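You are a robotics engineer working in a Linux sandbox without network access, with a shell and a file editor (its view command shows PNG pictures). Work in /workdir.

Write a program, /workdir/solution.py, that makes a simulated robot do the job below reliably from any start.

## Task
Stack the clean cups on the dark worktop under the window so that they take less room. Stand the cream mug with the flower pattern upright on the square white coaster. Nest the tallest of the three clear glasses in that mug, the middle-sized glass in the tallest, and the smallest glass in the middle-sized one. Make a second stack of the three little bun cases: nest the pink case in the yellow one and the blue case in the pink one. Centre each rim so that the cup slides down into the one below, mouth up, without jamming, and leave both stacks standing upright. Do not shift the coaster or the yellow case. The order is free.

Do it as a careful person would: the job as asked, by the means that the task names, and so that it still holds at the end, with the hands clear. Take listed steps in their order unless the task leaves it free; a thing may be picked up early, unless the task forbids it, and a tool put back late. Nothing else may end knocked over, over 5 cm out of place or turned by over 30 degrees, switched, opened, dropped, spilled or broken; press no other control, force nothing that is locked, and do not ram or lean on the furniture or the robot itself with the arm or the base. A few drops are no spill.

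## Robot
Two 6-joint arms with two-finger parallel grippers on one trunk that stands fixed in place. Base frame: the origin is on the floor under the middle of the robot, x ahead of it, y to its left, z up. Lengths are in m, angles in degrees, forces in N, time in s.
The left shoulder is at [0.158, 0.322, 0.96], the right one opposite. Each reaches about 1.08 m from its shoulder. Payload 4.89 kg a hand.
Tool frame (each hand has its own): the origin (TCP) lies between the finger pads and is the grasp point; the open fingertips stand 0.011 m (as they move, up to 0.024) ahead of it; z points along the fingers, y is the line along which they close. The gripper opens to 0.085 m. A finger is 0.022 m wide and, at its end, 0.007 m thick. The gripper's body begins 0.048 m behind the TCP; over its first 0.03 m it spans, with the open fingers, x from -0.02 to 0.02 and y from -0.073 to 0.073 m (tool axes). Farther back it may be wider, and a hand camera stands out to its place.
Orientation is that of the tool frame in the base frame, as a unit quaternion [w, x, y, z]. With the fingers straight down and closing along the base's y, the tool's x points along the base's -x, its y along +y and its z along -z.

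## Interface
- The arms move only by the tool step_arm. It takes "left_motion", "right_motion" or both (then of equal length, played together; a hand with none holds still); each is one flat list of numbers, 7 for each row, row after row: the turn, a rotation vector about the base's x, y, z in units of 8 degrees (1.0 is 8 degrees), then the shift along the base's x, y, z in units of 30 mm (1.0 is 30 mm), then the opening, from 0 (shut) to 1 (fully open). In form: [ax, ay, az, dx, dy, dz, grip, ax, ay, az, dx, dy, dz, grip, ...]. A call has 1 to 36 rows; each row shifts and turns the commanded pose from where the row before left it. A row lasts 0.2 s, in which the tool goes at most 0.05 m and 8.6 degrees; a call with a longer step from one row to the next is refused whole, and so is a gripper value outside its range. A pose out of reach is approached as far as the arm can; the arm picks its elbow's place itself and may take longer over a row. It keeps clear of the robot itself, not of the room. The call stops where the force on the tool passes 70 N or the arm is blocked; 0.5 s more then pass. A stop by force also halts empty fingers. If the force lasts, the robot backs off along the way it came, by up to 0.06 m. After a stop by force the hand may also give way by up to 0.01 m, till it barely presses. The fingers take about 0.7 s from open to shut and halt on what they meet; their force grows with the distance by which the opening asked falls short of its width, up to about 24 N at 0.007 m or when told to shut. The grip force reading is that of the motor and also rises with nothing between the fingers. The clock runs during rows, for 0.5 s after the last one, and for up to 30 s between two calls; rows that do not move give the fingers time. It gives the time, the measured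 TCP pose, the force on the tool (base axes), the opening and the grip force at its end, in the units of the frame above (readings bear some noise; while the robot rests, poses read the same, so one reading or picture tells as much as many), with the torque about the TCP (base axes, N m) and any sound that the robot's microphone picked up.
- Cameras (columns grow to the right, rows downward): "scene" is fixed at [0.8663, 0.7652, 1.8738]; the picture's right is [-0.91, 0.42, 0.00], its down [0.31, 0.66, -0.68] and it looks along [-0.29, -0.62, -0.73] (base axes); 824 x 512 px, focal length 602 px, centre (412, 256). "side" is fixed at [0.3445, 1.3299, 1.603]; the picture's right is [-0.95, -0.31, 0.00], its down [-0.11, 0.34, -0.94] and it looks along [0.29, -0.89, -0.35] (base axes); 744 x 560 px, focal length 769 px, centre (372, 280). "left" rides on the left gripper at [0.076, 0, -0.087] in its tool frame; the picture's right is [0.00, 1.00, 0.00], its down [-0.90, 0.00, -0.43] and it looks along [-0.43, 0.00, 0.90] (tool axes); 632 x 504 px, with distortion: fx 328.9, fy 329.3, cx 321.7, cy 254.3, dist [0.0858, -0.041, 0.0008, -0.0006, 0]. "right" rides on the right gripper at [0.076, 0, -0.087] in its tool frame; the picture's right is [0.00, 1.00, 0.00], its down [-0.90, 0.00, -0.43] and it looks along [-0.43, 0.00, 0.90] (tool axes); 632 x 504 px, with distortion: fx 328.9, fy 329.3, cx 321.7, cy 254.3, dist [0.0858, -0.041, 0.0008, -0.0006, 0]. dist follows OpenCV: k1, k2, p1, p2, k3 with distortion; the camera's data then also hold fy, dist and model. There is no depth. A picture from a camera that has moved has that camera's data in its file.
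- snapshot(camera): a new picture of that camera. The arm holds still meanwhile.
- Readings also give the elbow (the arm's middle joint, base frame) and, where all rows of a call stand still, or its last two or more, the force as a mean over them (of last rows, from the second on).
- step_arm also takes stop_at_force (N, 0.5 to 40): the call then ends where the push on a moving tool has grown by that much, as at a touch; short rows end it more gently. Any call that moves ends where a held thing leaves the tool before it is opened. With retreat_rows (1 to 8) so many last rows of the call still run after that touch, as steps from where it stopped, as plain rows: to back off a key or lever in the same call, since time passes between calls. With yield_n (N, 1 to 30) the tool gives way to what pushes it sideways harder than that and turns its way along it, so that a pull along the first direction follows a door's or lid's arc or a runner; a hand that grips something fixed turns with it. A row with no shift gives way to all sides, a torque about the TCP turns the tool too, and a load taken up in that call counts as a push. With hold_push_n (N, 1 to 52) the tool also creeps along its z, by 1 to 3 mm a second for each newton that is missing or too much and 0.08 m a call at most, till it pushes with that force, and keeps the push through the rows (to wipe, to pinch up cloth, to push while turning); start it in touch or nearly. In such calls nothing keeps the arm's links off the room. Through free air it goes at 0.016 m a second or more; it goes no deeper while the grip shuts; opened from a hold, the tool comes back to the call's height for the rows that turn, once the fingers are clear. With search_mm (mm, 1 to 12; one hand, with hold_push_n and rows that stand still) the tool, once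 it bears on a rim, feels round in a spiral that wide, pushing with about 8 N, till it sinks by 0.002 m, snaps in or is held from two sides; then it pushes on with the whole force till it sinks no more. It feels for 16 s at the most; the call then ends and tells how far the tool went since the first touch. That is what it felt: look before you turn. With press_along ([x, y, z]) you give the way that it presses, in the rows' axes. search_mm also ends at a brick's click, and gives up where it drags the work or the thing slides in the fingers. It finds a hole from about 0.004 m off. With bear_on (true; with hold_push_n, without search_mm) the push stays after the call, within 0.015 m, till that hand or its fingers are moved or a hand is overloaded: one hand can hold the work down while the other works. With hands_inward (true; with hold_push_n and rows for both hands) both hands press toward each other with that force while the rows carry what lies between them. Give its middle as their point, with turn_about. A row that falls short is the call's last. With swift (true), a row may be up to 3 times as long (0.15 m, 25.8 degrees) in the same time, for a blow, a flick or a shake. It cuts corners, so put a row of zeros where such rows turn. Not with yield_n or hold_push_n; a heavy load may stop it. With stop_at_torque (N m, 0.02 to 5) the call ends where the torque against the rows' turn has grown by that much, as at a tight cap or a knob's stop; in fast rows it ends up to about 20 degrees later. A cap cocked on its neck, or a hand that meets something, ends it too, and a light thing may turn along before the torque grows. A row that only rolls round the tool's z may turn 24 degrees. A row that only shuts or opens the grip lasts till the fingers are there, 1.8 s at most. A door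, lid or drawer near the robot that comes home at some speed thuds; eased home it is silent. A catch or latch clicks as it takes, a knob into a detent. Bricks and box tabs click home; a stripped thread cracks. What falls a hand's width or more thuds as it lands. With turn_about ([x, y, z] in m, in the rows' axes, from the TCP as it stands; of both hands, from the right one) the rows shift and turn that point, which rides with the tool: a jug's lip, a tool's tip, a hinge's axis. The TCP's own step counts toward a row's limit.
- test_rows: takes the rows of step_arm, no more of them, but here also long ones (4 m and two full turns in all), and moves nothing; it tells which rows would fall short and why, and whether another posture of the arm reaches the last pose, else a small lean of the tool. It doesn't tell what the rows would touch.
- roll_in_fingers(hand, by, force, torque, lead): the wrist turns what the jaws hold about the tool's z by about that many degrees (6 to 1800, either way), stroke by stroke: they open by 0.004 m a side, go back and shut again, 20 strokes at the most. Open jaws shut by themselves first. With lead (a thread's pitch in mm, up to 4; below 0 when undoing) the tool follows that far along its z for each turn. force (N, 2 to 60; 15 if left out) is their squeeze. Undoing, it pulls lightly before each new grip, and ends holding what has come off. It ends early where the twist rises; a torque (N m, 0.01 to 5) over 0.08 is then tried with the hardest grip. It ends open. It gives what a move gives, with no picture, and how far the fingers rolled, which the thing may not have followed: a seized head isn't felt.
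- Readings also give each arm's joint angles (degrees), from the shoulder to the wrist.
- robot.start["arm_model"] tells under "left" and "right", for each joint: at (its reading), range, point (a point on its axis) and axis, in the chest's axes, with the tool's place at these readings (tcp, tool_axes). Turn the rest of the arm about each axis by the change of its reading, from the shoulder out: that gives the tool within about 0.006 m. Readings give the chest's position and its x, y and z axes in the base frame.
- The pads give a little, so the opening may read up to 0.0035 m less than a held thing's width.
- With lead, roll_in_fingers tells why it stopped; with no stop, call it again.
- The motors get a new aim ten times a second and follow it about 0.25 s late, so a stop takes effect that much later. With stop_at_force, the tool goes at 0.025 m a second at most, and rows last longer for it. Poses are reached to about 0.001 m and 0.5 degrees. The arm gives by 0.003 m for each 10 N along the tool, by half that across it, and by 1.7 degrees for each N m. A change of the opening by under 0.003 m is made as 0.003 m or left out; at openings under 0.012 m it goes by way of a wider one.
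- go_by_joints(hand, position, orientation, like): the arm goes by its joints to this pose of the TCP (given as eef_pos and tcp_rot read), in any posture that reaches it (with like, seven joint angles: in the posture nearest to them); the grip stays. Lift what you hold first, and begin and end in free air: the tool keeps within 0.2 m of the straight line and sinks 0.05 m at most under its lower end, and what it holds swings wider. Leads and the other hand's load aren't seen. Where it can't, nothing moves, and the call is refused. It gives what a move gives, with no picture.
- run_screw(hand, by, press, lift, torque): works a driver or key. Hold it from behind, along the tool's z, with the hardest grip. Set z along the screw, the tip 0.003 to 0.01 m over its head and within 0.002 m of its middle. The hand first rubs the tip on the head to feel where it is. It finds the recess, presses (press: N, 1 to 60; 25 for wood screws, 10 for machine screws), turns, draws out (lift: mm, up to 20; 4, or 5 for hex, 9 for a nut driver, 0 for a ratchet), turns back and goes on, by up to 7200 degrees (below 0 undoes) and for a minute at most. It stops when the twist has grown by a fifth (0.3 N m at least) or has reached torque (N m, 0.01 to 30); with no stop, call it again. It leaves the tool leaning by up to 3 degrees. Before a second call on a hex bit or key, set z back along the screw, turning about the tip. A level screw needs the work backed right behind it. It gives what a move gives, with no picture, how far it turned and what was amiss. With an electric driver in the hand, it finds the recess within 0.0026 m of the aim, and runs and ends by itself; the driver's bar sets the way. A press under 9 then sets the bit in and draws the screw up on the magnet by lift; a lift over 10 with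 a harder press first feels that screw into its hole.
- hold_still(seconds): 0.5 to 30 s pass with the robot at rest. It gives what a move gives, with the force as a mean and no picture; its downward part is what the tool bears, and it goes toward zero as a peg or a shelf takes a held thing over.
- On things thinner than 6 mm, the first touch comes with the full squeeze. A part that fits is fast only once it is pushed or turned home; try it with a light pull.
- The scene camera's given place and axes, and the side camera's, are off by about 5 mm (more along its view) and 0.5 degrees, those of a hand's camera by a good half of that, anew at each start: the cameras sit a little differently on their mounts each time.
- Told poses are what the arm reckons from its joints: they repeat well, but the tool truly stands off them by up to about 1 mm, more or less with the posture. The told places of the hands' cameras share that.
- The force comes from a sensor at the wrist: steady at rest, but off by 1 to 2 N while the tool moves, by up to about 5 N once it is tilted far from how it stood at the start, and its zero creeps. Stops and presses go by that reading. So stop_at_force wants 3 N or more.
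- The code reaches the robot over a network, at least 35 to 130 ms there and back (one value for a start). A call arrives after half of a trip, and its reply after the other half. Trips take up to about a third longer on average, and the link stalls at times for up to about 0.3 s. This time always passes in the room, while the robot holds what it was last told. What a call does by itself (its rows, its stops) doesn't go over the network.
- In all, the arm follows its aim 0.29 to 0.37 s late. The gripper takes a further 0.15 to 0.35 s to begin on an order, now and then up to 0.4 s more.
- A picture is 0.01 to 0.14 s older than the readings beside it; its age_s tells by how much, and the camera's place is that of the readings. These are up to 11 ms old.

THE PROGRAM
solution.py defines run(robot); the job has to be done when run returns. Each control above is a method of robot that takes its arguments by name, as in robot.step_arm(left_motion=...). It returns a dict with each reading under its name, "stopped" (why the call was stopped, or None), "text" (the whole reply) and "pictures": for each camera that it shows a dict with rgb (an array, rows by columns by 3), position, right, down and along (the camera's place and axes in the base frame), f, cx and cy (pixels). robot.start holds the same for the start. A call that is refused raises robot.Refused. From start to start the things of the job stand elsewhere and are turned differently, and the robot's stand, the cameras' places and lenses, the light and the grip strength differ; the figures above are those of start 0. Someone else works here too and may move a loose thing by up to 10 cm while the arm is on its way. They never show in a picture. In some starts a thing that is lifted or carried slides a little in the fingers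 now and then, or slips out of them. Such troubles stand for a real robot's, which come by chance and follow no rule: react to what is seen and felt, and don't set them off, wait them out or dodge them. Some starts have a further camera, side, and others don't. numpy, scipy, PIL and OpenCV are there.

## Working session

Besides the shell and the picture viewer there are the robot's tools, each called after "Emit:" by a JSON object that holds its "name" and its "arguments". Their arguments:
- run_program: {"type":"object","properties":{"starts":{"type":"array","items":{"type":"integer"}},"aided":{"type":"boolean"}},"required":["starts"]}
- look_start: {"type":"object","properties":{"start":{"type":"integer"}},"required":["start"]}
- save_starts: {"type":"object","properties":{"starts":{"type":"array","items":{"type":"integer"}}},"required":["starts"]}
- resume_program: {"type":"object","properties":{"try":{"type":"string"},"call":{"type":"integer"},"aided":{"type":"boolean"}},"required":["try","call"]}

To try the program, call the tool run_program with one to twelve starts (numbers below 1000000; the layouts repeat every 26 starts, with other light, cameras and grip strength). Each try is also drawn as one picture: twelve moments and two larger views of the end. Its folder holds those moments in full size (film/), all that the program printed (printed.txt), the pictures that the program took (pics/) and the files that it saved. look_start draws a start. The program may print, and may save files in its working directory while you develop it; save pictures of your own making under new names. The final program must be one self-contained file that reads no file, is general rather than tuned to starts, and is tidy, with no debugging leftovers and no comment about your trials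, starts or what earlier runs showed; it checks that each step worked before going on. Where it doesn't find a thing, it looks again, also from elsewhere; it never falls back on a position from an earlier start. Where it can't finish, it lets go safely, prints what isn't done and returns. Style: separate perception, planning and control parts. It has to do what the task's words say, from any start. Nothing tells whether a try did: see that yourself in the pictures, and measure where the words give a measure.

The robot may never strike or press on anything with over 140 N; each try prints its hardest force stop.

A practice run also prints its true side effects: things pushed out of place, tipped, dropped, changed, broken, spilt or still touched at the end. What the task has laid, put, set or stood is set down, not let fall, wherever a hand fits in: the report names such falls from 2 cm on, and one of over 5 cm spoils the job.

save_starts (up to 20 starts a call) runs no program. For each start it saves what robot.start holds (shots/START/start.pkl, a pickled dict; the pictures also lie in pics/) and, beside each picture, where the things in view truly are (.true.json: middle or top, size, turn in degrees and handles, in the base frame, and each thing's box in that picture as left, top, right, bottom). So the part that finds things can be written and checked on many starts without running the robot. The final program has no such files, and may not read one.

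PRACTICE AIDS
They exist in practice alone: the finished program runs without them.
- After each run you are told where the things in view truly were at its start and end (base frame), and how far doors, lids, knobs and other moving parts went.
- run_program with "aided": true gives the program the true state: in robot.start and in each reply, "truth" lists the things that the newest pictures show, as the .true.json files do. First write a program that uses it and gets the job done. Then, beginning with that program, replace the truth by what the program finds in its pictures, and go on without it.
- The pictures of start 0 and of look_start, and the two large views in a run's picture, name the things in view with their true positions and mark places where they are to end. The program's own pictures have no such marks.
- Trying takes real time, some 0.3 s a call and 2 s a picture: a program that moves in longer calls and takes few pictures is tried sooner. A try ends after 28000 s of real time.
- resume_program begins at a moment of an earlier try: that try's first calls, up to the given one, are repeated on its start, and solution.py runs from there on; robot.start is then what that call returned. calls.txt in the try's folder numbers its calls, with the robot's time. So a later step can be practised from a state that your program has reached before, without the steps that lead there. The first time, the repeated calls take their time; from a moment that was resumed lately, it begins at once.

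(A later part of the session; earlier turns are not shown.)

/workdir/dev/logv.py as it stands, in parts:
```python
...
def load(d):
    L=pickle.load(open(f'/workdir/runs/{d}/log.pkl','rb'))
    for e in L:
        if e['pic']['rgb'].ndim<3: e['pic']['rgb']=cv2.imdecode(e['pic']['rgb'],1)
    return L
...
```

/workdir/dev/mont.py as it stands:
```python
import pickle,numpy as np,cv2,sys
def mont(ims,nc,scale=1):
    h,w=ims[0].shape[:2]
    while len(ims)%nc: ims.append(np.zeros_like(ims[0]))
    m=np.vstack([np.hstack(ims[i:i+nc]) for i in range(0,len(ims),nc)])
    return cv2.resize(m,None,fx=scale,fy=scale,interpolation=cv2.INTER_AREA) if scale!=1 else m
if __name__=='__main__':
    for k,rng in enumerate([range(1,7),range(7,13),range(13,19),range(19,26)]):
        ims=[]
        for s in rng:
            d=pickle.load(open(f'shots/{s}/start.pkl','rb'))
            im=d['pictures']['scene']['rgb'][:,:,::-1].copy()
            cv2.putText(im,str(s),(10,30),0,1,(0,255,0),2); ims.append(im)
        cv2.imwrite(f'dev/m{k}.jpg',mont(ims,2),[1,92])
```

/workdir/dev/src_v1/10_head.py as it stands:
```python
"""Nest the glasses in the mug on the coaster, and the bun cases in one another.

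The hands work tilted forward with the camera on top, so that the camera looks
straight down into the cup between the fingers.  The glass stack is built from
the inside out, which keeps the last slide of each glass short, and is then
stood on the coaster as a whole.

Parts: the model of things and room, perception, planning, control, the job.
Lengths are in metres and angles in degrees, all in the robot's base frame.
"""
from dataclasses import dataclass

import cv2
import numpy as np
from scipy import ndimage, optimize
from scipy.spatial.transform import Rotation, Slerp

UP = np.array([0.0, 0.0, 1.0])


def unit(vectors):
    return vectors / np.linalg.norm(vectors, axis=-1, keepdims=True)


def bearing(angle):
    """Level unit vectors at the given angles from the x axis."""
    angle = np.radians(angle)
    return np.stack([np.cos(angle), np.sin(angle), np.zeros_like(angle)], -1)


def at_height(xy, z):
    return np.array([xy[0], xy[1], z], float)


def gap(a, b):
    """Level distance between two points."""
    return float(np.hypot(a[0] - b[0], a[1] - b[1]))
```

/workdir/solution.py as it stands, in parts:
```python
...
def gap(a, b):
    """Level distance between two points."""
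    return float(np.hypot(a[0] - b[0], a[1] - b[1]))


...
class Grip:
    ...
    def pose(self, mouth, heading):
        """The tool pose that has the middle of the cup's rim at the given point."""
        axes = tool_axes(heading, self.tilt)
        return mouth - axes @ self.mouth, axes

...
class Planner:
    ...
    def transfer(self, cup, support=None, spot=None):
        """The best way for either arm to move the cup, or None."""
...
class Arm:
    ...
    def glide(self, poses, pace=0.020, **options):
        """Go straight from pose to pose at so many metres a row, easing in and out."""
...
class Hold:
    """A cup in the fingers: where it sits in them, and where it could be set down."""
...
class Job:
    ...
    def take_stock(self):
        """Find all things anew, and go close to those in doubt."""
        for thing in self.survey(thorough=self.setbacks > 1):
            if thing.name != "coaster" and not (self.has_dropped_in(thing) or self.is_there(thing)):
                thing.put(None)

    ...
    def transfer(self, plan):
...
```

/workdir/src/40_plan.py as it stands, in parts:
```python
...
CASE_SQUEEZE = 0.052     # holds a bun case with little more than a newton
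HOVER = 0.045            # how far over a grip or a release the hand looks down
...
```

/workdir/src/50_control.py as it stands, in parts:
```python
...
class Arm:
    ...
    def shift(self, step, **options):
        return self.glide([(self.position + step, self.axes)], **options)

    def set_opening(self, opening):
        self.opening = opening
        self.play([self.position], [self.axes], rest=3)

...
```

Emit:
{"name": "run_program", "arguments": {"starts": [2,3,5,15,19,23], "aided": true}}

```text
start 2: the program ran to its end; ended at 53 s after 32 calls; force stops 0; side effects: none; picture: runs/013_start2/film.png
truly, at the start (base frame, m): flowered mug middle [0.87, 0.235, 0.959], turned 76.0 degrees; coaster middle [0.706, -0.143, 0.912], turned 20.0 degrees; tumbler middle [0.745, 0.09, 0.96], turned 56.0 degrees; juice glass middle [0.723, 0.202, 0.95], turned 105.0 degrees; tumbler top [0.745, 0.09, 0.919], turned 56.0 degrees; sherry glass middle [0.864, -0.158, 0.945], turned 159.0 degrees; juice glass top [0.723, 0.202, 0.919], turned 105.0 degrees; bun case middle [0.924, -0.349, 0.926], turned 147.0 degrees; bun case top [0.76, -0.277, 0.914], turned -155.0 degrees; bun case middle [0.706, -0.012, 0.926], turned -174.0 degrees; bun case top [0.924, -0.349, 0.914], turned 147.0 degrees
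truly, at the end (base frame, m): flowered mug middle [0.87, 0.235, 0.959], turned 76.0 degrees; coaster middle [0.706, -0.143, 0.912], turned 20.0 degrees; tumbler middle [0.745, 0.09, 0.96], turned 56.0 degrees; juice glass middle [0.723, 0.202, 0.95], turned 105.0 degrees; tumbler top [0.745, 0.09, 0.919], turned 56.0 degrees; sherry glass middle [0.864, -0.158, 0.945], turned 159.0 degrees; juice glass top [0.723, 0.202, 0.919], turned 105.0 degrees; bun case middle [0.925, -0.349, 0.926], turned 149.0 degrees; bun case top [0.76, -0.277, 0.914], turned -155.0 degrees; bun case middle [0.706, -0.012, 0.926], turned -174.0 degrees; bun case top [0.925, -0.349, 0.914], turned 149.0 degrees; bun case middle [0.76, -0.277, 0.926], turned -155.0 degrees; toaster middle [1.118, -0.423, 1.002], turned -12.0 degrees; avocado middle [1.056, -0.188, 0.94], turned 165.0 degrees; toaster lever middle [1.111, -0.453, 1.034], slid to -0.0 (shut 0.0, open 0.074); apple middle [1.002, -0.141, 0.952], turned -141.0 degrees
truly, parts that move: washing machine soap drawer slides from 0 (shut) to 200 (open) mm: 0 at the start, 0 to 0 on the way, 0 at the end; microwave start button slides from 0 (shut) to 2 (open) mm: -0 at the start, -0 to -0 on the way, -0 at the end; microwave stop button slides from 0 (shut) to 2 (open) mm: -0 at the start, -0 to -0 on the way, -0 at the end; microwave time dial turns from 0 (shut) to 330 (open) degrees: 0 at the start, 0 to 0 on the way, 0 at the end; washing machine start button slides from 0 (shut) to 2 (open) mm: -0 at the start, -0 to -0 on the way, -0 at the end; toaster lever slides from 0 (shut) to 74 (open) mm: -0 at the start, -0 to -0 on the way, -0 at the end
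0.06 pink case the pink case has slid in the fingers

start 3: the program ran to its end; ended at 53 s after 32 calls; force stops 0; side effects: none; picture: runs/013_start3/film.png
truly, at the start (base frame, m): flowered mug middle [1.04, 0.123, 0.959], turned -84.0 degrees; coaster middle [0.919, -0.039, 0.912], turned -1.0 degrees; tumbler middle [0.805, 0.225, 0.96], turned -162.0 degrees; sill mug top [1.038, 0.142, 0.916], turned -84.0 degrees; juice glass middle [0.812, -0.019, 0.95], turned 2.0 degrees; tumbler top [0.805, 0.225, 0.919], turned -162.0 degrees; sherry glass middle [0.79, -0.144, 0.945], turned -118.0 degrees; juice glass top [0.812, -0.019, 0.919], turned 2.0 degrees; bun case middle [0.892, -0.34, 0.926], turned -143.0 degrees; bun case top [0.749, -0.332, 0.914], turned -82.0 degrees; bun case middle [0.927, -0.164, 0.926], turned -19.0 degrees; bun case top [0.892, -0.34, 0.914], turned -143.0 degrees; microwave start button middle [0.774, -0.482, 1.341], slid to -0.0 (shut 0.0, open 0.002); bun case middle [0.749, -0.332, 0.926], turned -82.0 degrees; microwave stop button middle [0.818, -0.482, 1.341], slid to -0.0 (shut 0.0, open 0.002); microwave time dial middle [0.796, -0.473, 1.437], turned to 0.0 degrees (shut 0.0, open 330.0)
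truly, at the end (base frame, m): flowered mug middle [1.04, 0.123, 0.959], turned -84.0 degrees; coaster middle [0.919, -0.039, 0.912], turned -1.0 degrees; tumbler middle [0.805, 0.225, 0.96], turned -162.0 degrees; sill mug top [1.038, 0.142, 0.916], turned -84.0 degrees; juice glass middle [0.812, -0.019, 0.95], turned 2.0 degrees; tumbler top [0.805, 0.225, 0.919], turned -162.0 degrees; sherry glass middle [0.79, -0.144, 0.945], turned -118.0 degrees; juice glass top [0.812, -0.019, 0.919], turned 2.0 degrees; bun case middle [0.893, -0.341, 0.926], turned -145.0 degrees; bun case top [0.749, -0.332, 0.914], turned -82.0 degrees; bun case middle [0.927, -0.164, 0.926], turned -19.0 degrees; bun case top [0.893, -0.341, 0.914], turned -145.0 degrees; bun case middle [0.749, -0.332, 0.926], turned -82.0 degrees; apple middle [1.052, -0.141, 0.952], turned -141.0 degrees; avocado middle [1.106, -0.188, 0.94], turned 165.0 degrees; toaster middle [1.167, -0.424, 1.002], turned -12.0 degrees
truly, parts that move: microwave start button slides from 0 (shut) to 2 (open) mm: -0 at the start, -0 to -0 on the way, -0 at the end; microwave stop button slides from 0 (shut) to 2 (open) mm: -0 at the start, -0 to -0 on the way, -0 at the end; microwave time dial turns from 0 (shut) to 330 (open) degrees: 0 at the start, 0 to 0 on the way, 0 at the end; washing machine soap drawer slides from 0 (shut) to 200 (open) mm: 0 at the start, 0 to 0 on the way, 0 at the end; washing machine program dial turns from 0 (shut) to 315 (open) degrees: -0 at the start, -0 to -0 on the way, -0 at the end; washing machine start button slides from 0 (shut) to 2 (open) mm: -0 at the start, -0 to -0 on the way, -0 at the end; washing machine power button slides from 0 (shut) to 2 (open) mm: -0 at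 the start, -0 to -0 on the way, -0 at the end
0.057 pink case the pink case has slid in the fingers

start 5: the program ran to its end; ended at 206 s after 138 calls; force stops 0; side effects: none; picture: runs/013_start5/film.png
truly, at the start (base frame, m): flowered mug middle [0.924, 0.22, 0.959], turned 160.0 degrees; coaster middle [0.891, -0.093, 0.912], turned 132.0 degrees; tumbler middle [0.737, 0.132, 0.96], turned 137.0 degrees; sill mug top [0.941, 0.214, 0.916], turned 160.0 degrees; juice glass middle [0.73, 0.014, 0.95], turned 157.0 degrees; tumbler top [0.737, 0.132, 0.919], turned 137.0 degrees; sherry glass middle [0.766, -0.146, 0.945], turned 165.0 degrees; juice glass top [0.73, 0.014, 0.919], turned 157.0 degrees; bun case middle [0.966, -0.307, 0.926], turned 165.0 degrees; bun case top [0.737, -0.364, 0.914], turned 47.0 degrees; bun case middle [0.855, -0.273, 0.926], turned 103.0 degrees; bun case top [0.966, -0.307, 0.914], turned 165.0 degrees; microwave start button middle [0.774, -0.482, 1.341], slid to -0.0 (shut 0.0, open 0.002); microwave stop button middle [0.818, -0.482, 1.341], slid to -0.0 (shut 0.0, open 0.002); microwave time dial middle [0.796, -0.473, 1.437], turned to 0.0 degrees (shut 0.0, open 330.0); bun case middle [0.737, -0.364, 0.926], turned 47.0 degrees
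truly, at the end (base frame, m): flowered mug middle [0.924, 0.22, 0.959], turned 160.0 degrees; coaster middle [0.891, -0.093, 0.912], turned 132.0 degrees; tumbler middle [0.737, 0.132, 0.96], turned 137.0 degrees; sill mug top [0.941, 0.214, 0.916], turned 160.0 degrees; juice glass middle [0.73, 0.014, 0.95], turned 157.0 degrees; tumbler top [0.737, 0.132, 0.919], turned 137.0 degrees; sherry glass middle [0.766, -0.146, 0.945], turned 165.0 degrees; juice glass top [0.73, 0.014, 0.919], turned 157.0 degrees; bun case middle [0.968, -0.306, 0.926], turned 168.0 degrees; bun case top [0.736, -0.365, 0.914], turned 46.0 degrees; bun case middle [0.854, -0.276, 0.926], turned 102.0 degrees; bun case top [0.968, -0.306, 0.914], turned 168.0 degrees; avocado middle [1.106, -0.188, 0.94], turned 165.0 degrees; apple middle [1.052, -0.141, 0.952], turned -141.0 degrees; toaster middle [1.167, -0.424, 1.002], turned -12.0 degrees; apple middle [1.112, -0.118, 0.96], turned -80.0 degrees
truly, parts that move: microwave start button slides from 0 (shut) to 2 (open) mm: -0 at the start, -0 to -0 on the way, -0 at the end; microwave stop button slides from 0 (shut) to 2 (open) mm: -0 at the start, -0 to -0 on the way, -0 at the end; microwave time dial turns from 0 (shut) to 330 (open) degrees: 0 at the start, 0 to 0 on the way, 0 at the end; washing machine soap drawer slides from 0 (shut) to 200 (open) mm: 0 at the start, 0 to 0 on the way, 0 at the end; washing machine program dial turns from 0 (shut) to 315 (open) degrees: -0 at the start, -0 to -0 on the way, -0 at the end
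0.052 pink held 0.0524 0 [ 0. -1.] 0 touch 0.0628 0.5 shift [-1. -1.] top 0.94 2
0.052 blue held 0.0528 0 [ 0. -1.] 0 touch 0.0676 0.2 shift [-1.  0.] top 0.954 3
0.057 pink case the pink case has slid in the fingers

start 15: the program ran to its end; ended at 159 s after 120 calls; force stops 0; side effects: none; picture: runs/013_start15/film.png
truly, at the start (base frame, m): flowered mug middle [1.037, 0.149, 0.959], turned 157.0 degrees; coaster middle [0.904, -0.006, 0.912], turned 99.0 degrees; tumbler middle [0.811, 0.27, 0.96], turned -163.0 degrees; sill mug top [1.054, 0.142, 0.916], turned 157.0 degrees; juice glass middle [0.783, 0.119, 0.95], turned 58.0 degrees; tumbler top [0.811, 0.27, 0.919], turned -163.0 degrees; sherry glass middle [0.722, -0.184, 0.945], turned 171.0 degrees; juice glass top [0.783, 0.119, 0.919], turned 58.0 degrees; bun case middle [0.856, -0.333, 0.926], turned -132.0 degrees; bun case top [0.733, -0.262, 0.914], turned -178.0 degrees; bun case middle [0.929, -0.166, 0.926], turned -167.0 degrees; bun case top [0.856, -0.333, 0.914], turned -132.0 degrees
truly, at the end (base frame, m): flowered mug middle [1.037, 0.149, 0.959], turned 157.0 degrees; coaster middle [0.904, -0.006, 0.912], turned 99.0 degrees; tumbler middle [0.811, 0.27, 0.96], turned -163.0 degrees; sill mug top [1.054, 0.142, 0.916], turned 157.0 degrees; juice glass middle [0.783, 0.119, 0.95], turned 58.0 degrees; tumbler top [0.811, 0.27, 0.919], turned -163.0 degrees; sherry glass middle [0.722, -0.184, 0.945], turned 171.0 degrees; juice glass top [0.783, 0.119, 0.919], turned 58.0 degrees; bun case middle [0.857, -0.334, 0.926], turned -130.0 degrees; bun case top [0.731, -0.264, 0.914], turned 176.0 degrees; bun case middle [0.929, -0.166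, 0.926], turned -162.0 degrees; bun case top [0.857, -0.334, 0.914], turned -130.0 degrees; bun case middle [0.731, -0.264, 0.926], turned 176.0 degrees; apple middle [1.052, -0.141, 0.952], turned -141.0 degrees; avocado middle [1.106, -0.188, 0.94], turned 165.0 degrees; toaster middle [1.168, -0.423, 1.002], turned -12.0 degrees
truly, parts that move: washing machine soap drawer slides from 0 (shut) to 200 (open) mm: 0 at the start, 0 to 0 on the way, 0 at the end; microwave start button slides from 0 (shut) to 2 (open) mm: -0 at the start, -0 to -0 on the way, -0 at the end; microwave stop button slides from 0 (shut) to 2 (open) mm: -0 at the start, -0 to -0 on the way, -0 at the end; microwave time dial turns from 0 (shut) to 330 (open) degrees: 0 at the start, 0 to 0 on the way, 0 at the end; washing machine program dial turns from 0 (shut) to 315 (open) degrees: -0 at the start, -0 to -0 on the way, -0 at the end
0.057 pink held 0.0577 2 [0. 0.] 1 touch 0.0655 -0.6 shift [ 0. -1.] top 0.938 1
0.057 blue held 0.0571 0 [0. 1.] 0 touch 0.0664 -1.5 shift [-1.  0.] top 0.951 1
0.06 pink case the pink case has slid in the fingers

start 19: the program ran to its end; ended at 54 s after 32 calls; force stops 0; side effects: none; picture: runs/013_start19/film.png
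truly, at the start (base frame, m): flowered mug middle [0.966, 0.156, 0.959], turned -3.0 degrees; coaster middle [0.87, 0.01, 0.912], turned 180.0 degrees; tumbler middle [0.751, 0.187, 0.96], turned -97.0 degrees; sill mug top [0.947, 0.157, 0.916], turned -3.0 degrees; juice glass middle [0.861, 0.127, 0.95], turned -98.0 degrees; tumbler top [0.751, 0.187, 0.919], turned -97.0 degrees; sherry glass middle [0.738, 0.021, 0.945], turned 24.0 degrees; juice glass top [0.861, 0.127, 0.919], turned -98.0 degrees; bun case middle [0.817, -0.228, 0.926], turned -166.0 degrees; bun case top [0.78, -0.354, 0.914], turned -61.0 degrees; bun case middle [0.788, -0.095, 0.926], turned 111.0 degrees; bun case top [0.817, -0.228, 0.914], turned -166.0 degrees; microwave start button middle [0.724, -0.482, 1.341], slid to -0.0 (shut 0.0, open 0.002)
truly, at the end (base frame, m): flowered mug middle [0.966, 0.156, 0.959], turned -3.0 degrees; coaster middle [0.87, 0.01, 0.912], turned 180.0 degrees; tumbler middle [0.751, 0.187, 0.96], turned -97.0 degrees; sill mug top [0.947, 0.157, 0.916], turned -3.0 degrees; juice glass middle [0.861, 0.127, 0.95], turned -98.0 degrees; tumbler top [0.751, 0.187, 0.919], turned -97.0 degrees; sherry glass middle [0.738, 0.021, 0.945], turned 24.0 degrees; juice glass top [0.861, 0.127, 0.919], turned -98.0 degrees; bun case middle [0.816, -0.228, 0.926], turned -166.0 degrees; bun case top [0.78, -0.354, 0.914], turned -61.0 degrees; bun case middle [0.788, -0.095, 0.926], turned 111.0 degrees; bun case top [0.816, -0.228, 0.914], turned -166.0 degrees; bun case middle [0.78, -0.354, 0.926], turned -61.0 degrees; apple middle [1.002, -0.141, 0.952], turned -141.0 degrees; avocado middle [1.056, -0.188, 0.94], turned 165.0 degrees; avocado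 middle [1.028, -0.085, 0.936], turned -151.0 degrees
truly, parts that move: microwave start button slides from 0 (shut) to 2 (open) mm: -0 at the start, -0 to -0 on the way, -0 at the end; washing machine soap drawer slides from 0 (shut) to 200 (open) mm: 0 at the start, 0 to 0 on the way, 0 at the end; microwave stop button slides from 0 (shut) to 2 (open) mm: -0 at the start, -0 to -0 on the way, -0 at the end; microwave time dial turns from 0 (shut) to 330 (open) degrees: 0 at the start, 0 to 0 on the way, 0 at the end; washing machine start button slides from 0 (shut) to 2 (open) mm: -0 at the start, -0 to -0 on the way, -0 at the end; washing machine power button slides from 0 (shut) to 2 (open) mm: -0 at the start, -0 to -0 on the way, -0 at the end
0.057 pink case the pink case has slid in the fingers

start 23: the program ran to its end; ended at 149 s after 118 calls; force stops 0; side effects: none; picture: runs/013_start23/film.png
truly, at the start (base frame, m): flowered mug middle [0.934, 0.285, 0.959], turned -163.0 degrees; coaster middle [0.801, 0.094, 0.912], turned 173.0 degrees; tumbler middle [0.936, 0.107, 0.96], turned -91.0 degrees; sill mug top [0.952, 0.29, 0.916], turned -163.0 degrees; juice glass middle [0.748, -0.021, 0.95], turned -103.0 degrees; tumbler top [0.936, 0.107, 0.919], turned -91.0 degrees; sherry glass middle [0.753, -0.165, 0.945], turned -32.0 degrees; juice glass top [0.748, -0.021, 0.919], turned -103.0 degrees; bun case middle [0.928, -0.374, 0.926], turned 38.0 degrees; bun case top [0.699, -0.384, 0.914], turned 90.0 degrees; bun case middle [0.844, -0.215, 0.926], turned 21.0 degrees; bun case top [0.928, -0.374, 0.914], turned 38.0 degrees
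truly, at the end (base frame, m): flowered mug middle [0.934, 0.285, 0.959], turned -163.0 degrees; coaster middle [0.801, 0.094, 0.912], turned 173.0 degrees; tumbler middle [0.936, 0.107, 0.96], turned -91.0 degrees; sill mug top [0.952, 0.29, 0.916], turned -163.0 degrees; juice glass middle [0.748, -0.021, 0.95], turned -103.0 degrees; tumbler top [0.936, 0.107, 0.919], turned -91.0 degrees; sherry glass middle [0.753, -0.165, 0.945], turned -32.0 degrees; juice glass top [0.748, -0.021, 0.919], turned -103.0 degrees; bun case middle [0.891, -0.376, 0.926], turned 34.0 degrees; bun case top [0.699, -0.384, 0.914], turned 87.0 degrees; bun case middle [0.844, -0.216, 0.926], turned 24.0 degrees; bun case top [0.891, -0.376, 0.914], turned 34.0 degrees; bun case middle [0.699, -0.384, 0.926], turned 87.0 degrees; toaster cancel button middle [1.062, -0.541, 0.947], slid to -0.0 (shut 0.0, open 0.002); apple middle [1.002, -0.141, 0.952], turned -141.0 degrees; toaster middle [1.118, -0.423, 1.002], turned -12.0 degrees
truly, parts that move: washing machine soap drawer slides from 0 (shut) to 200 (open) mm: 0 at the start, 0 to 0 on the way, 0 at the end; microwave start button slides from 0 (shut) to 2 (open) mm: -0 at the start, -0 to -0 on the way, -0 at the end; microwave stop button slides from 0 (shut) to 2 (open) mm: -0 at the start, -0 to -0 on the way, -0 at the end; microwave time dial turns from 0 (shut) to 330 (open) degrees: 0 at the start, 0 to 0 on the way, 0 at the end; washing machine program dial turns from 0 (shut) to 315 (open) degrees: -0 at the start, -0 to -0 on the way, -0 at the end; toaster cancel button slides from 0 (shut) to 2 (open) mm: -0 at the start, -0 to -0 on the way, -0 at the end
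0.057 pink held 0.0575 1 [ 1. -1.] 1 touch 0.0644 -2.3 shift [ 0. -1.] top 0.938 1
0.057 blue held 0.0573 0 [0. 2.] 1 touch 0.066 -1.5 shift [-1.  1.] top 0.952 1
0.06 pink case the pink case is not in the fingers
```

```bash
cd /workdir && cat src/10_head.py src/20_model.py src/30_see.py src/40_plan.py src/50_control.py > solution.py && cat >> solution.py <<'EOF'
def run(robot):
    arm=Arm(robot,'right'); arm.opening=CASE_SQUEEZE
    print(robot.start['text'][:200], arm.width, arm.force)
    def show(tag):
        r=robot.snapshot(camera='right'); cv2.imwrite(f'v{tag}.png',r['pictures']['right']['rgb'][200:,130:500,::-1]); r2=robot.snapshot(camera='scene')
        c=[(o['centre'],o['tilt']) for o in r['truth']+r2['truth'] if o['name']=='bun case' and 'centre' in o and abs(o['centre'][1]+.275)<.03]
        print(tag,arm.position.round(4),arm.force,arm.width,sorted(set((tuple(a),b) for a,b in c)))
    show(0)
    for w in (.060,.066,.072,.077,.082):
        arm.set_opening(w); show(w)
    arm.shift(HOVER*UP); show(1)
EOF
```

```text
(no output)
```

Emit:
{"name": "resume_program", "arguments": {"try": "010_start28", "call": 98, "aided": true}}

```text
start 28: the program ran to its end; ended at 160 s after 20 calls; force stops 0; side effects: none; picture: runs/014_start28/film.png
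truly, at the start (base frame, m): flowered mug middle [0.87, 0.235, 0.959], turned 76.0 degrees; coaster middle [0.706, -0.143, 0.912], turned 19.0 degrees; tumbler middle [0.745, 0.09, 0.96], turned 56.0 degrees; sill mug top [0.865, 0.217, 0.916], turned 76.0 degrees; juice glass middle [0.723, 0.202, 0.95], turned 105.0 degrees; tumbler top [0.745, 0.09, 0.919], turned 56.0 degrees; sherry glass middle [0.864, -0.158, 0.945], turned 159.0 degrees; juice glass top [0.723, 0.202, 0.919], turned 105.0 degrees; bun case middle [0.924, -0.349, 0.926], turned 147.0 degrees; bun case top [0.76, -0.277, 0.914], turned -155.0 degrees; bun case middle [0.706, -0.012, 0.926], turned -174.0 degrees; bun case top [0.924, -0.349, 0.914], turned 147.0 degrees; bun case middle [0.76, -0.277, 0.926], turned -155.0 degrees
truly, at the end (base frame, m): flowered mug middle [0.87, 0.236, 0.959], turned 76.0 degrees; coaster middle [0.706, -0.143, 0.912], turned 19.0 degrees; tumbler middle [0.867, 0.217, 0.966], turned 66.0 degrees; sill mug top [0.865, 0.217, 0.916], turned 76.0 degrees; juice glass middle [0.868, 0.217, 0.965], turned 106.0 degrees; tumbler top [0.867, 0.217, 0.925], turned 66.0 degrees; sherry glass middle [0.868, 0.217, 0.97], turned -177.0 degrees; bun case middle [0.762, -0.269, 0.938], turned 156.0 degrees; bun case top [0.762, -0.269, 0.914], turned -150.0 degrees; bun case middle [0.706, -0.012, 0.926], turned -174.0 degrees; bun case top [0.762, -0.269, 0.926], turned 156.0 degrees; bun case middle [0.762, -0.269, 0.926], turned -150.0 degrees; apple middle [1.002, -0.141, 0.952], turned -141.0 degrees; washing machine power button middle [0.609, -0.213, 0.762], slid to -0.0 (shut 0.0, open 0.002); avocado middle [1.056, -0.188, 0.94], turned 165.0 degrees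; avocado middle [1.028, -0.085, 0.936], turned -151.0 degrees
truly, parts that move: washing machine power button slides from 0 (shut) to 2 (open) mm: -0 at the start, -0 to -0 on the way, -0 at the end; washing machine program dial turns from 0 (shut) to 315 (open) degrees: -0 at the start, -0 to -0 on the way, -0 at the end
time: 148.5
left_eef_pos: [0.5202, 0.3396, 1.2005]
left_tcp_rot: [0.027, 0.96, -0.1, 0.259]
left_contact_force: [-1.4, -0.1, -0.5]
left_torque: [0.04, -0.24, -0.01]
left_gripper_width: 0.0852
left_gri 0.0512 [ 1.5 -1.6  0.1]
0 [ 0.7516 -0.2805  0.9697] [ 1.5 -1.6  0.1] 0.0512 [((0.761, -0.272, 0.938), 3), ((0.762, -0.271, 0.926), 0), ((0.762, -0.271, 0.938), 0)]
0.06 [ 0.7529 -0.2802  0.9696] [ 0.9 -0.8 -0.3] 0.06 [((0.761, -0.27, 0.926), 1), ((0.761, -0.27, 0.938), 1)]
0.066 [ 0.7529 -0.2802  0.9696] [ 0.8 -0.8 -0.3] 0.066 [((0.761, -0.268, 0.926), 2), ((0.761, -0.268, 0.939), 3)]
0.072 [ 0.7529 -0.2802  0.9697] [ 1.1 -0.9 -0.3] 0.072 [((0.76, -0.268, 0.939), 4), ((0.761, -0.268, 0.927), 3)]
0.077 [ 0.7529 -0.2802  0.9697] [ 1.1 -0.8 -0.3] 0.0772 [((0.762, -0.269, 0.926), 0), ((0.762, -0.269, 0.938), 0)]
0.082 [ 0.7529 -0.2802  0.9696] [ 0.9 -0.8 -0.2] 0.082 [((0.762, -0.269, 0.926), 0), ((0.762, -0.269, 0.938), 0)]
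1 [ 0.7523 -0.2802  1.0145] [ 1.2 -1.  -0.4] 0.082 [((0.762, -0.269, 0.926), 0), ((0.762, -0.269, 0.938), 0)]
```

```bash
cd /workdir && python - <<'EOF'
import cv2,sys; sys.path.insert(0,'dev')
from mont import mont
cv2.imwrite('dev/z.jpg',mont([cv2.imread(f'runs/014_start28/v{t}.png') for t in (0,0.06,0.066,0.072,0.077,0.082)],3))
EOF
```

```text
(no output)
```

View /workdir/dev/z.jpg

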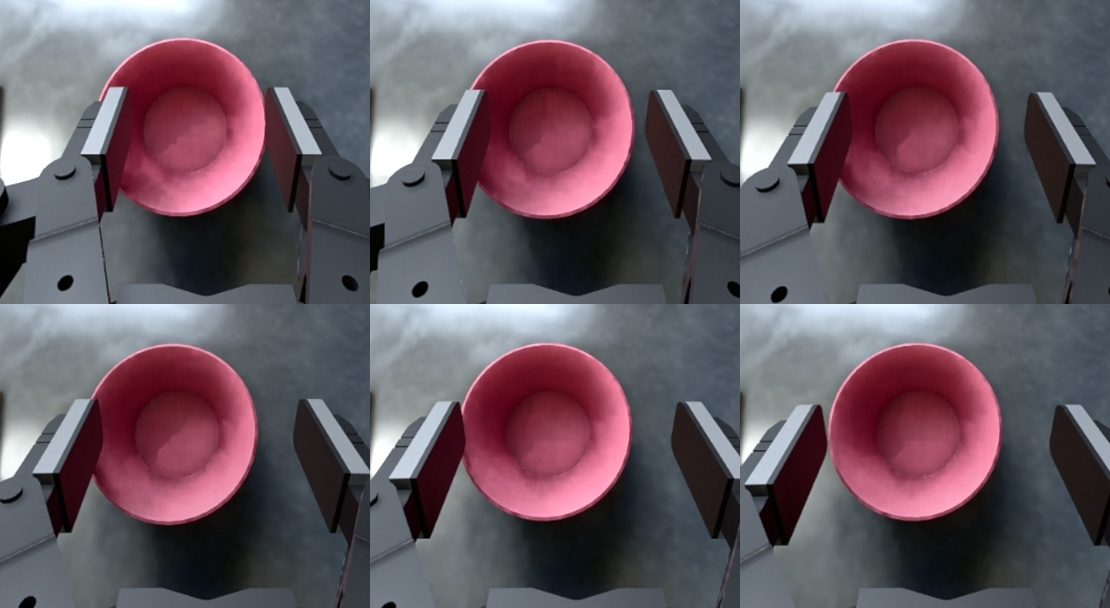

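```bash
cd /workdir && cat src/*.py > solution.py && cat >> solution.py <<'EOF'
def run(robot):
    global CASE_SQUEEZE
    J=Job(robot); J.take_stock(); W=J.world; J.doubted=set(W.things.values()); J.setbacks=9
    P,B,Y=W['pink case'],W['blue case'],W['yellow case']; home={P:P.xy,B:B.xy}
    def cases(xy):
        t=robot.snapshot(camera=J.arm.hand)['truth']
        return sorted(set((o['centre'][2],o['centre'][0],o['centre'][1],o['tilt']) for o in t if o['name']=='bun case' and 'centre' in o and gap(o['centre'],xy)<.025))
    info={}
    lo=Hold.lower
    def lower(s,m,h):
        if s.plan.support is None: return lo(s,m,h)
        s.arm.glide([s.grip.pose(m+.010*UP,h)],touch=4.5); info['w0']=s.arm.width
        if V=='D': info['w']=info['a']=0; return 0.
        s.arm.set_opening(.058); info['w0']=(info['w0'],s.arm.width)
        a=lo(s,m,h); info['w']=s.arm.width; info['a']=round(a*1e3,1); return a
    Hold.lower=lower
    ms=Job.measure
    def measure(s,t,tol):
        ms(s,t,tol)
        if t.root is Y and t.face is t: info['y']=np.array(cases(t.xy)[0][1:3])
    Job.measure=measure
    for k,V in enumerate('CDCC'):
        CASE_SQUEEZE=.052
        for cup,sup in((P,Y),(B,P)):
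            try: J.transfer(J.planner.transfer(cup,sup))
            except Setback as e: print(V,cup.name,e); return
            c=cases(Y.xy); print(V,cup.name[:1],info['w0'],info['w'],info['a'],'shift',np.round(1e3*(c[0][1:3]-info['y'])),c[-1][0],c[-1][3])
        if k==3: break
        CASE_SQUEEZE=.061
        for cup in(B,P):
            try: J.transfer(J.planner.transfer(cup,spot=home[cup]))
            except Setback as e: print('unstack',cup.name,e); return
EOF
```

```text
(no output)
```

Emit:
{"name": "run_program", "arguments": {"starts": [2,3,5,15,19,28], "aided": true}}

```text
start 2: the program ran to its end; ended at 266 s after 224 calls; force stops 0; side effects: none; picture: runs/015_start2/film.png
truly, at the start (base frame, m): flowered mug middle [0.87, 0.235, 0.959], turned 76.0 degrees; coaster middle [0.706, -0.143, 0.912], turned 20.0 degrees; tumbler middle [0.745, 0.09, 0.96], turned 56.0 degrees; juice glass middle [0.723, 0.202, 0.95], turned 105.0 degrees; tumbler top [0.745, 0.09, 0.919], turned 56.0 degrees; sherry glass middle [0.864, -0.158, 0.945], turned 159.0 degrees; juice glass top [0.723, 0.202, 0.919], turned 105.0 degrees; bun case middle [0.924, -0.349, 0.926], turned 147.0 degrees; bun case top [0.76, -0.277, 0.914], turned -155.0 degrees; bun case middle [0.706, -0.012, 0.926], turned -174.0 degrees; bun case top [0.924, -0.349, 0.914], turned 147.0 degrees
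truly, at the end (base frame, m): flowered mug middle [0.87, 0.235, 0.959], turned 76.0 degrees; coaster middle [0.706, -0.143, 0.912], turned 20.0 degrees; tumbler middle [0.745, 0.09, 0.96], turned 56.0 degrees; sill mug top [0.865, 0.217, 0.916], turned 76.0 degrees; juice glass middle [0.723, 0.202, 0.95], turned 105.0 degrees; tumbler top [0.745, 0.09, 0.919], turned 56.0 degrees; sherry glass middle [0.864, -0.158, 0.945], turned 159.0 degrees; juice glass top [0.723, 0.202, 0.919], turned 105.0 degrees; bun case middle [0.761, -0.278, 0.938], turned 167.0 degrees; bun case top [0.761, -0.278, 0.914], turned -155.0 degrees; bun case middle [0.706, -0.015, 0.926], turned -166.0 degrees; bun case top [0.76, -0.278, 0.926], turned 167.0 degrees; washing machine program dial middle [0.601, -0.058, 0.778], turned to -0.0 degrees (shut 0.0, open 315.0); washing machine soap drawer middle [0.692, 0.123, 0.772], slid to 0.0 (shut 0.0, open 0.2); bun case middle [0.761, -0.278, 0.926], turned -155.0 degrees; apple middle [1.002, -0.141, 0.952], turned -141.0 degrees
truly, parts that move: washing machine soap drawer slides from 0 (shut) to 200 (open) mm: 0 at the start, 0 to 0 on the way, 0 at the end; microwave start button slides from 0 (shut) to 2 (open) mm: -0 at the start, -0 to -0 on the way, -0 at the end; microwave stop button slides from 0 (shut) to 2 (open) mm: -0 at the start, -0 to -0 on the way, -0 at the end; microwave time dial turns from 0 (shut) to 330 (open) degrees: 0 at the start, 0 to 0 on the way, 0 at the end; washing machine start button slides from 0 (shut) to 2 (open) mm: -0 at the start, -0 to -0 on the way, -0 at the end; toaster lever slides from 0 (shut) to 74 (open) mm: -0 at the start, -0 to -0 on the way, -0 at the end; washing machine program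 dial turns from 0 (shut) to 315 (open) degrees: -0 at the start, -0 to -0 on the way, -0 at the end
C p (0.0532, 0.0576) 0.0576 6.5 shift [-1.  1.] 0.938 1
C b (0.052, 0.058) 0.0584 6.2 shift [0. 0.] 0.951 2
D p 0.0524 0 0 shift [0. 0.] 0.939 5
D b 0.0508 0 0 shift [0. 0.] 0.951 3
C p (0.0524, 0.058) 0.0584 6.3 shift [1. 0.] 0.938 1
C blue case the blue case is not in the fingers

start 3: the program ran to its end; ended at 149 s after 119 calls; force stops 0; side effects: none; picture: runs/015_start3/film.png
truly, at the start (base frame, m): flowered mug middle [1.04, 0.123, 0.959], turned -84.0 degrees; coaster middle [0.919, -0.039, 0.912], turned -1.0 degrees; tumbler middle [0.805, 0.225, 0.96], turned -162.0 degrees; sill mug top [1.038, 0.142, 0.916], turned -84.0 degrees; juice glass middle [0.812, -0.019, 0.95], turned 2.0 degrees; tumbler top [0.805, 0.225, 0.919], turned -162.0 degrees; sherry glass middle [0.79, -0.144, 0.945], turned -118.0 degrees; juice glass top [0.812, -0.019, 0.919], turned 2.0 degrees; bun case middle [0.892, -0.34, 0.926], turned -143.0 degrees; bun case top [0.749, -0.332, 0.914], turned -82.0 degrees; bun case middle [0.927, -0.164, 0.926], turned -19.0 degrees; bun case top [0.892, -0.34, 0.914], turned -143.0 degrees; microwave start button middle [0.774, -0.482, 1.341], slid to -0.0 (shut 0.0, open 0.002); bun case middle [0.749, -0.332, 0.926], turned -82.0 degrees; microwave stop button middle [0.818, -0.482, 1.341], slid to -0.0 (shut 0.0, open 0.002); microwave time dial middle [0.796, -0.473, 1.437], turned to 0.0 degrees (shut 0.0, open 330.0)
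truly, at the end (base frame, m): flowered mug middle [1.04, 0.123, 0.959], turned -84.0 degrees; coaster middle [0.919, -0.039, 0.912], turned -1.0 degrees; tumbler middle [0.805, 0.225, 0.96], turned -162.0 degrees; sill mug top [1.038, 0.142, 0.916], turned -84.0 degrees; juice glass middle [0.812, -0.019, 0.95], turned 2.0 degrees; tumbler top [0.805, 0.225, 0.919], turned -162.0 degrees; sherry glass middle [0.79, -0.144, 0.945], turned -118.0 degrees; juice glass top [0.812, -0.019, 0.919], turned 2.0 degrees; bun case middle [0.892, -0.342, 0.926], turned -148.0 degrees; bun case top [0.749, -0.331, 0.914], turned -83.0 degrees; bun case middle [0.927, -0.167, 0.926], turned -17.0 degrees; bun case top [0.892, -0.342, 0.914], turned -148.0 degrees; bun case middle [0.749, -0.331, 0.926], turned -83.0 degrees; apple middle [1.052, -0.141, 0.952], turned -141.0 degrees; avocado middle [1.106, -0.188, 0.94], turned 165.0 degrees; washing machine start button middle [0.659, -0.318, 0.762], slid to -0.0 (shut 0.0, open 0.002)
truly, parts that move: microwave start button slides from 0 (shut) to 2 (open) mm: -0 at the start, -0 to -0 on the way, -0 at the end; microwave stop button slides from 0 (shut) to 2 (open) mm: -0 at the start, -0 to -0 on the way, -0 at the end; microwave time dial turns from 0 (shut) to 330 (open) degrees: 0 at the start, 0 to 0 on the way, 0 at the end; washing machine soap drawer slides from 0 (shut) to 200 (open) mm: 0 at the start, 0 to 0 on the way, 0 at the end; washing machine program dial turns from 0 (shut) to 315 (open) degrees: -0 at the start, -0 to -0 on the way, -0 at the end; washing machine start button slides from 0 (shut) to 2 (open) mm: -0 at the start, -0 to -0 on the way, -0 at the end; washing machine power button slides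 from 0 (shut) to 2 (open) mm: -0 at the start, -0 to -0 on the way, -0 at the end
C p (0.0524, 0.0584) 0.0584 8.5 shift [0. 0.] 0.94 1
C b (0.0512, 0.0584) 0.0584 9.3 shift [0. 3.] 0.954 2
D pink case the pink case is not in the fingers

start 5: the program ran to its end; ended at 124 s after 98 calls; force stops 0; side effects: none; picture: runs/015_start5/film.png
truly, at the start (base frame, m): flowered mug middle [0.924, 0.22, 0.959], turned 160.0 degrees; coaster middle [0.891, -0.093, 0.912], turned 132.0 degrees; tumbler middle [0.737, 0.132, 0.96], turned 137.0 degrees; sill mug top [0.941, 0.214, 0.916], turned 160.0 degrees; juice glass middle [0.73, 0.014, 0.95], turned 157.0 degrees; tumbler top [0.737, 0.132, 0.919], turned 137.0 degrees; sherry glass middle [0.766, -0.146, 0.945], turned 165.0 degrees; juice glass top [0.73, 0.014, 0.919], turned 157.0 degrees; bun case middle [0.966, -0.307, 0.926], turned 165.0 degrees; bun case top [0.737, -0.364, 0.914], turned 47.0 degrees; bun case middle [0.855, -0.273, 0.926], turned 103.0 degrees; bun case top [0.966, -0.307, 0.914], turned 165.0 degrees; microwave start button middle [0.774, -0.482, 1.341], slid to -0.0 (shut 0.0, open 0.002); microwave stop button middle [0.818, -0.482, 1.341], slid to -0.0 (shut 0.0, open 0.002); microwave time dial middle [0.796, -0.473, 1.437], turned to 0.0 degrees (shut 0.0, open 330.0); bun case middle [0.737, -0.364, 0.926], turned 47.0 degrees
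truly, at the end (base frame, m): flowered mug middle [0.924, 0.22, 0.959], turned 160.0 degrees; coaster middle [0.891, -0.093, 0.912], turned 132.0 degrees; tumbler middle [0.737, 0.132, 0.96], turned 137.0 degrees; sill mug top [0.941, 0.214, 0.916], turned 160.0 degrees; juice glass middle [0.73, 0.014, 0.95], turned 157.0 degrees; tumbler top [0.737, 0.132, 0.919], turned 137.0 degrees; sherry glass middle [0.766, -0.146, 0.945], turned 165.0 degrees; juice glass top [0.73, 0.014, 0.919], turned 157.0 degrees; bun case middle [0.735, -0.364, 0.94], turned 161.0 degrees; bun case top [0.735, -0.364, 0.914], turned 47.0 degrees; bun case middle [0.856, -0.274, 0.926], turned 99.0 degrees; bun case top [0.735, -0.364, 0.928], turned 161.0 degrees; bun case middle [0.735, -0.364, 0.926], turned 47.0 degrees; microwave start button middle [0.774, -0.482, 1.341], slid to -0.0 (shut 0.0, open 0.002); microwave stop button middle [0.818, -0.482, 1.341], slid to -0.0 (shut 0.0, open 0.002); apple middle [1.052, -0.141, 0.952], turned -141.0 degrees
truly, parts that move: microwave start button slides from 0 (shut) to 2 (open) mm: -0 at the start, -0 to -0 on the way, -0 at the end; microwave stop button slides from 0 (shut) to 2 (open) mm: -0 at the start, -0 to -0 on the way, -0 at the end; microwave time dial turns from 0 (shut) to 330 (open) degrees: 0 at the start, 0 to 0 on the way, 0 at the end; washing machine soap drawer slides from 0 (shut) to 200 (open) mm: 0 at the start, 0 to 0 on the way, 0 at the end; washing machine program dial turns from 0 (shut) to 315 (open) degrees: -0 at the start, -0 to -0 on the way, -0 at the end
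C p (0.0524, 0.0584) 0.0584 3.2 shift [0. 0.] 0.94 1
C b (0.0528, 0.0584) 0.0588 5.4 shift [0. 0.] 0.953 0
unstack pink case stopped in row 4 (right hand): the held thing left the tool

start 15: the program ran to its end; ended at 112 s after 80 calls; force stops 0; side effects: none; picture: runs/015_start15/film.png
truly, at the start (base frame, m): flowered mug middle [1.037, 0.149, 0.959], turned 157.0 degrees; coaster middle [0.904, -0.006, 0.912], turned 99.0 degrees; tumbler middle [0.811, 0.27, 0.96], turned -163.0 degrees; sill mug top [1.054, 0.142, 0.916], turned 157.0 degrees; juice glass middle [0.783, 0.119, 0.95], turned 58.0 degrees; tumbler top [0.811, 0.27, 0.919], turned -163.0 degrees; sherry glass middle [0.722, -0.184, 0.945], turned 171.0 degrees; juice glass top [0.783, 0.119, 0.919], turned 58.0 degrees; bun case middle [0.856, -0.333, 0.926], turned -132.0 degrees; bun case top [0.733, -0.262, 0.914], turned -178.0 degrees; bun case middle [0.929, -0.166, 0.926], turned -167.0 degrees; bun case top [0.856, -0.333, 0.914], turned -132.0 degrees
truly, at the end (base frame, m): flowered mug middle [1.037, 0.149, 0.959], turned 157.0 degrees; coaster middle [0.904, -0.006, 0.912], turned 99.0 degrees; tumbler middle [0.811, 0.27, 0.96], turned -163.0 degrees; sill mug top [1.054, 0.142, 0.916], turned 157.0 degrees; juice glass middle [0.783, 0.119, 0.95], turned 58.0 degrees; tumbler top [0.811, 0.27, 0.919], turned -163.0 degrees; sherry glass middle [0.722, -0.184, 0.945], turned 171.0 degrees; juice glass top [0.783, 0.119, 0.919], turned 58.0 degrees; bun case middle [0.733, -0.261, 0.938], turned -100.0 degrees; bun case top [0.733, -0.261, 0.914], turned -179.0 degrees; bun case middle [0.892, -0.209, 0.926], turned 170.0 degrees;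 bun case top [0.733, -0.261, 0.926], turned -100.0 degrees; apple middle [1.052, -0.141, 0.952], turned -141.0 degrees; bun case middle [0.733, -0.261, 0.926], turned -179.0 degrees; avocado middle [1.078, -0.084, 0.936], turned -151.0 degrees; avocado middle [1.106, -0.188, 0.94], turned 165.0 degrees
truly, parts that move: washing machine soap drawer slides from 0 (shut) to 200 (open) mm: 0 at the start, 0 to 0 on the way, 0 at the end; microwave start button slides from 0 (shut) to 2 (open) mm: -0 at the start, -0 to -0 on the way, -0 at the end; microwave stop button slides from 0 (shut) to 2 (open) mm: -0 at the start, -0 to -0 on the way, -0 at the end; microwave time dial turns from 0 (shut) to 330 (open) degrees: 0 at the start, 0 to 0 on the way, 0 at the end; washing machine program dial turns from 0 (shut) to 315 (open) degrees: -0 at the start, -0 to -0 on the way, -0 at the end
C p (0.0528, 0.0583) 0.0589 7.0 shift [0. 0.] 0.938 1
C b (0.0528, 0.0583) 0.0589 7.4 shift [0. 0.] 0.951 4
unstack blue case stopped in row 12 (right hand): the held thing left the tool

start 19: the program ran to its end; ended at 379 s after 318 calls; force stops 0; side effects: none; picture: runs/015_start19/film.png
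truly, at the start (base frame, m): flowered mug middle [0.966, 0.156, 0.959], turned -3.0 degrees; coaster middle [0.87, 0.01, 0.912], turned 180.0 degrees; tumbler middle [0.751, 0.187, 0.96], turned -97.0 degrees; sill mug top [0.947, 0.157, 0.916], turned -3.0 degrees; juice glass middle [0.861, 0.127, 0.95], turned -98.0 degrees; tumbler top [0.751, 0.187, 0.919], turned -97.0 degrees; sherry glass middle [0.738, 0.021, 0.945], turned 24.0 degrees; juice glass top [0.861, 0.127, 0.919], turned -98.0 degrees; bun case middle [0.817, -0.228, 0.926], turned -166.0 degrees; bun case top [0.78, -0.354, 0.914], turned -61.0 degrees; bun case middle [0.788, -0.095, 0.926], turned 111.0 degrees; bun case top [0.817, -0.228, 0.914], turned -166.0 degrees; microwave start button middle [0.724, -0.482, 1.341], slid to -0.0 (shut 0.0, open 0.002)
truly, at the end (base frame, m): flowered mug middle [0.966, 0.156, 0.959], turned -3.0 degrees; coaster middle [0.87, 0.01, 0.912], turned 180.0 degrees; tumbler middle [0.751, 0.187, 0.96], turned -97.0 degrees; sill mug top [0.947, 0.157, 0.916], turned -3.0 degrees; juice glass middle [0.861, 0.127, 0.95], turned -98.0 degrees; tumbler top [0.751, 0.187, 0.919], turned -97.0 degrees; sherry glass middle [0.738, 0.021, 0.945], turned 24.0 degrees; juice glass top [0.861, 0.127, 0.919], turned -98.0 degrees; bun case middle [0.78, -0.356, 0.938], turned 163.0 degrees; bun case top [0.78, -0.356, 0.914], turned -62.0 degrees; bun case middle [0.78, -0.356, 0.951], turned 75.0 degrees; bun case top [0.78, -0.356, 0.927], turned 163.0 degrees; bun case middle [0.78, -0.356, 0.926], turned -62.0 degrees; washing machine start button middle [0.609, -0.318, 0.762], slid to -0.0 (shut 0.0, open 0.002); apple middle [1.002, -0.141, 0.952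], turned -141.0 degrees; microwave stop button middle [0.768, -0.482, 1.341], slid to -0.0 (shut 0.0, open 0.002)
truly, parts that move: microwave start button slides from 0 (shut) to 2 (open) mm: -0 at the start, -0 to -0 on the way, -0 at the end; washing machine soap drawer slides from 0 (shut) to 200 (open) mm: 0 at the start, 0 to 0 on the way, 0 at the end; microwave stop button slides from 0 (shut) to 2 (open) mm: -0 at the start, -0 to -0 on the way, -0 at the end; microwave time dial turns from 0 (shut) to 330 (open) degrees: 0 at the start, 0 to 0 on the way, 0 at the end; washing machine start button slides from 0 (shut) to 2 (open) mm: -0 at the start, -0 to -0 on the way, -0 at the end; washing machine power button slides from 0 (shut) to 2 (open) mm: -0 at the start, -0 to -0 on the way, -0 at the end; washing machine program dial turns from 0 (shut) to 315 (open) degrees: -0 at the start, -0 to -0 on the way, -0 at the end
C p (0.0528, 0.0589) 0.0589 8.2 shift [ 0. -2.] 0.939 1
C b (0.0528, 0.0576) 0.0579 4.7 shift [ 0. -2.] 0.952 9
D p 0.0525 0 0 shift [0. 0.] 0.939 4
D b 0.0528 0 0 shift [0. 0.] 0.952 6
C p (0.052, 0.0576) 0.0579 8.2 shift [0. 0.] 0.939 3
C b (0.0525, 0.0579) 0.0584 7.2 shift [1. 1.] 0.951 4
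C p (0.0528, 0.0584) 0.0589 7.4 shift [0. 0.] 0.939 2
C b (0.0528, 0.0584) 0.0589 7.2 shift [0. 0.] 0.951 1

start 28: the program ran to its end; ended at 42 s after 21 calls; force stops 0; side effects: none; picture: runs/015_start28/film.png
truly, at the start (base frame, m): flowered mug middle [0.87, 0.235, 0.959], turned 76.0 degrees; coaster middle [0.706, -0.143, 0.912], turned 19.0 degrees; tumbler middle [0.745, 0.09, 0.96], turned 56.0 degrees; sill mug top [0.865, 0.217, 0.916], turned 76.0 degrees; juice glass middle [0.723, 0.202, 0.95], turned 105.0 degrees; tumbler top [0.745, 0.09, 0.919], turned 56.0 degrees; sherry glass middle [0.864, -0.158, 0.945], turned 159.0 degrees; juice glass top [0.723, 0.202, 0.919], turned 105.0 degrees; bun case middle [0.924, -0.349, 0.926], turned 147.0 degrees; bun case top [0.76, -0.277, 0.914], turned -155.0 degrees; bun case middle [0.706, -0.012, 0.926], turned -174.0 degrees; bun case top [0.924, -0.349, 0.914], turned 147.0 degrees; bun case middle [0.76, -0.277, 0.926], turned -155.0 degrees
truly, at the end (base frame, m): flowered mug middle [0.87, 0.235, 0.959], turned 76.0 degrees; coaster middle [0.706, -0.143, 0.912], turned 19.0 degrees; tumbler middle [0.745, 0.09, 0.96], turned 56.0 degrees; sill mug top [0.865, 0.217, 0.916], turned 76.0 degrees; juice glass middle [0.723, 0.202, 0.95], turned 105.0 degrees; tumbler top [0.745, 0.09, 0.919], turned 56.0 degrees; sherry glass middle [0.864, -0.158, 0.945], turned 159.0 degrees; juice glass top [0.723, 0.202, 0.919], turned 105.0 degrees; bun case middle [0.889, -0.391, 0.926], turned 147.0 degrees; bun case top [0.76, -0.277, 0.914], turned -155.0 degrees; bun case middle [0.706, -0.012, 0.926], turned -174.0 degrees; bun case top [0.889, -0.391, 0.914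], turned 147.0 degrees; bun case middle [0.76, -0.277, 0.926], turned -155.0 degrees; toaster middle [1.117, -0.424, 1.002], turned -12.0 degrees; avocado middle [1.056, -0.188, 0.94], turned 165.0 degrees; apple middle [1.002, -0.141, 0.952], turned -141.0 degrees
truly, parts that move: washing machine soap drawer slides from 0 (shut) to 200 (open) mm: 0 at the start, 0 to 0 on the way, 0 at the end; washing machine start button slides from 0 (shut) to 2 (open) mm: -0 at the start, -0 to -0 on the way, -0 at the end; washing machine power button slides from 0 (shut) to 2 (open) mm: -0 at the start, -0 to -0 on the way, -0 at the end
C pink case the pink case is not where it was
```

```bash
cd /workdir && cat > dev/cs.py <<'EOF'
import pickle,glob,sys,numpy as np
T={'pink':[],'blue':[]};S={'pink':[],'blue':[]};A={'pink':[],'blue':[]}
for d in sorted(sum([glob.glob(a) for a in sys.argv[1:]],[])):
    L=pickle.load(open(d+'/log.pkl','rb'))
    for i,e in enumerate(L):
        for n in T:
            if e['tag'] in(f'confirm:{n} case',f'arrived:{n} case'):
                xy=e['belief']['yellow case'][0]
                f=lambda e:sorted((o['centre'][2],o['centre'][0],o['centre'][1],o['tilt']) for o in e['truth'] if o['name']=='bun case' and 'centre' in o and np.hypot(*(o['centre'][:2]-xy))<.03)
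                j=max(k for k in range(i) if L[k]['tag']==f'transfer:{n} case')
                c,c0=f(e),f(L[j])
                if c and c0: T[n].append(c[-1][3]); S[n].append(round(1e3*np.hypot(c[0][1]-c0[0][1],c[0][2]-c0[0][2])))
for n in T: print(n,'tilt',np.bincount(T[n]),'shift',np.bincount(S[n]))
EOF
python dev/cs.py 'runs/006*' 'runs/00[89]*' 'runs/010*'
```

```text
pink tilt [ 2 21 15  1  1] shift [ 4 33  2  0  0  0  0  1]
blue tilt [12 19  8  0  1] shift [17 19  2  2]
```

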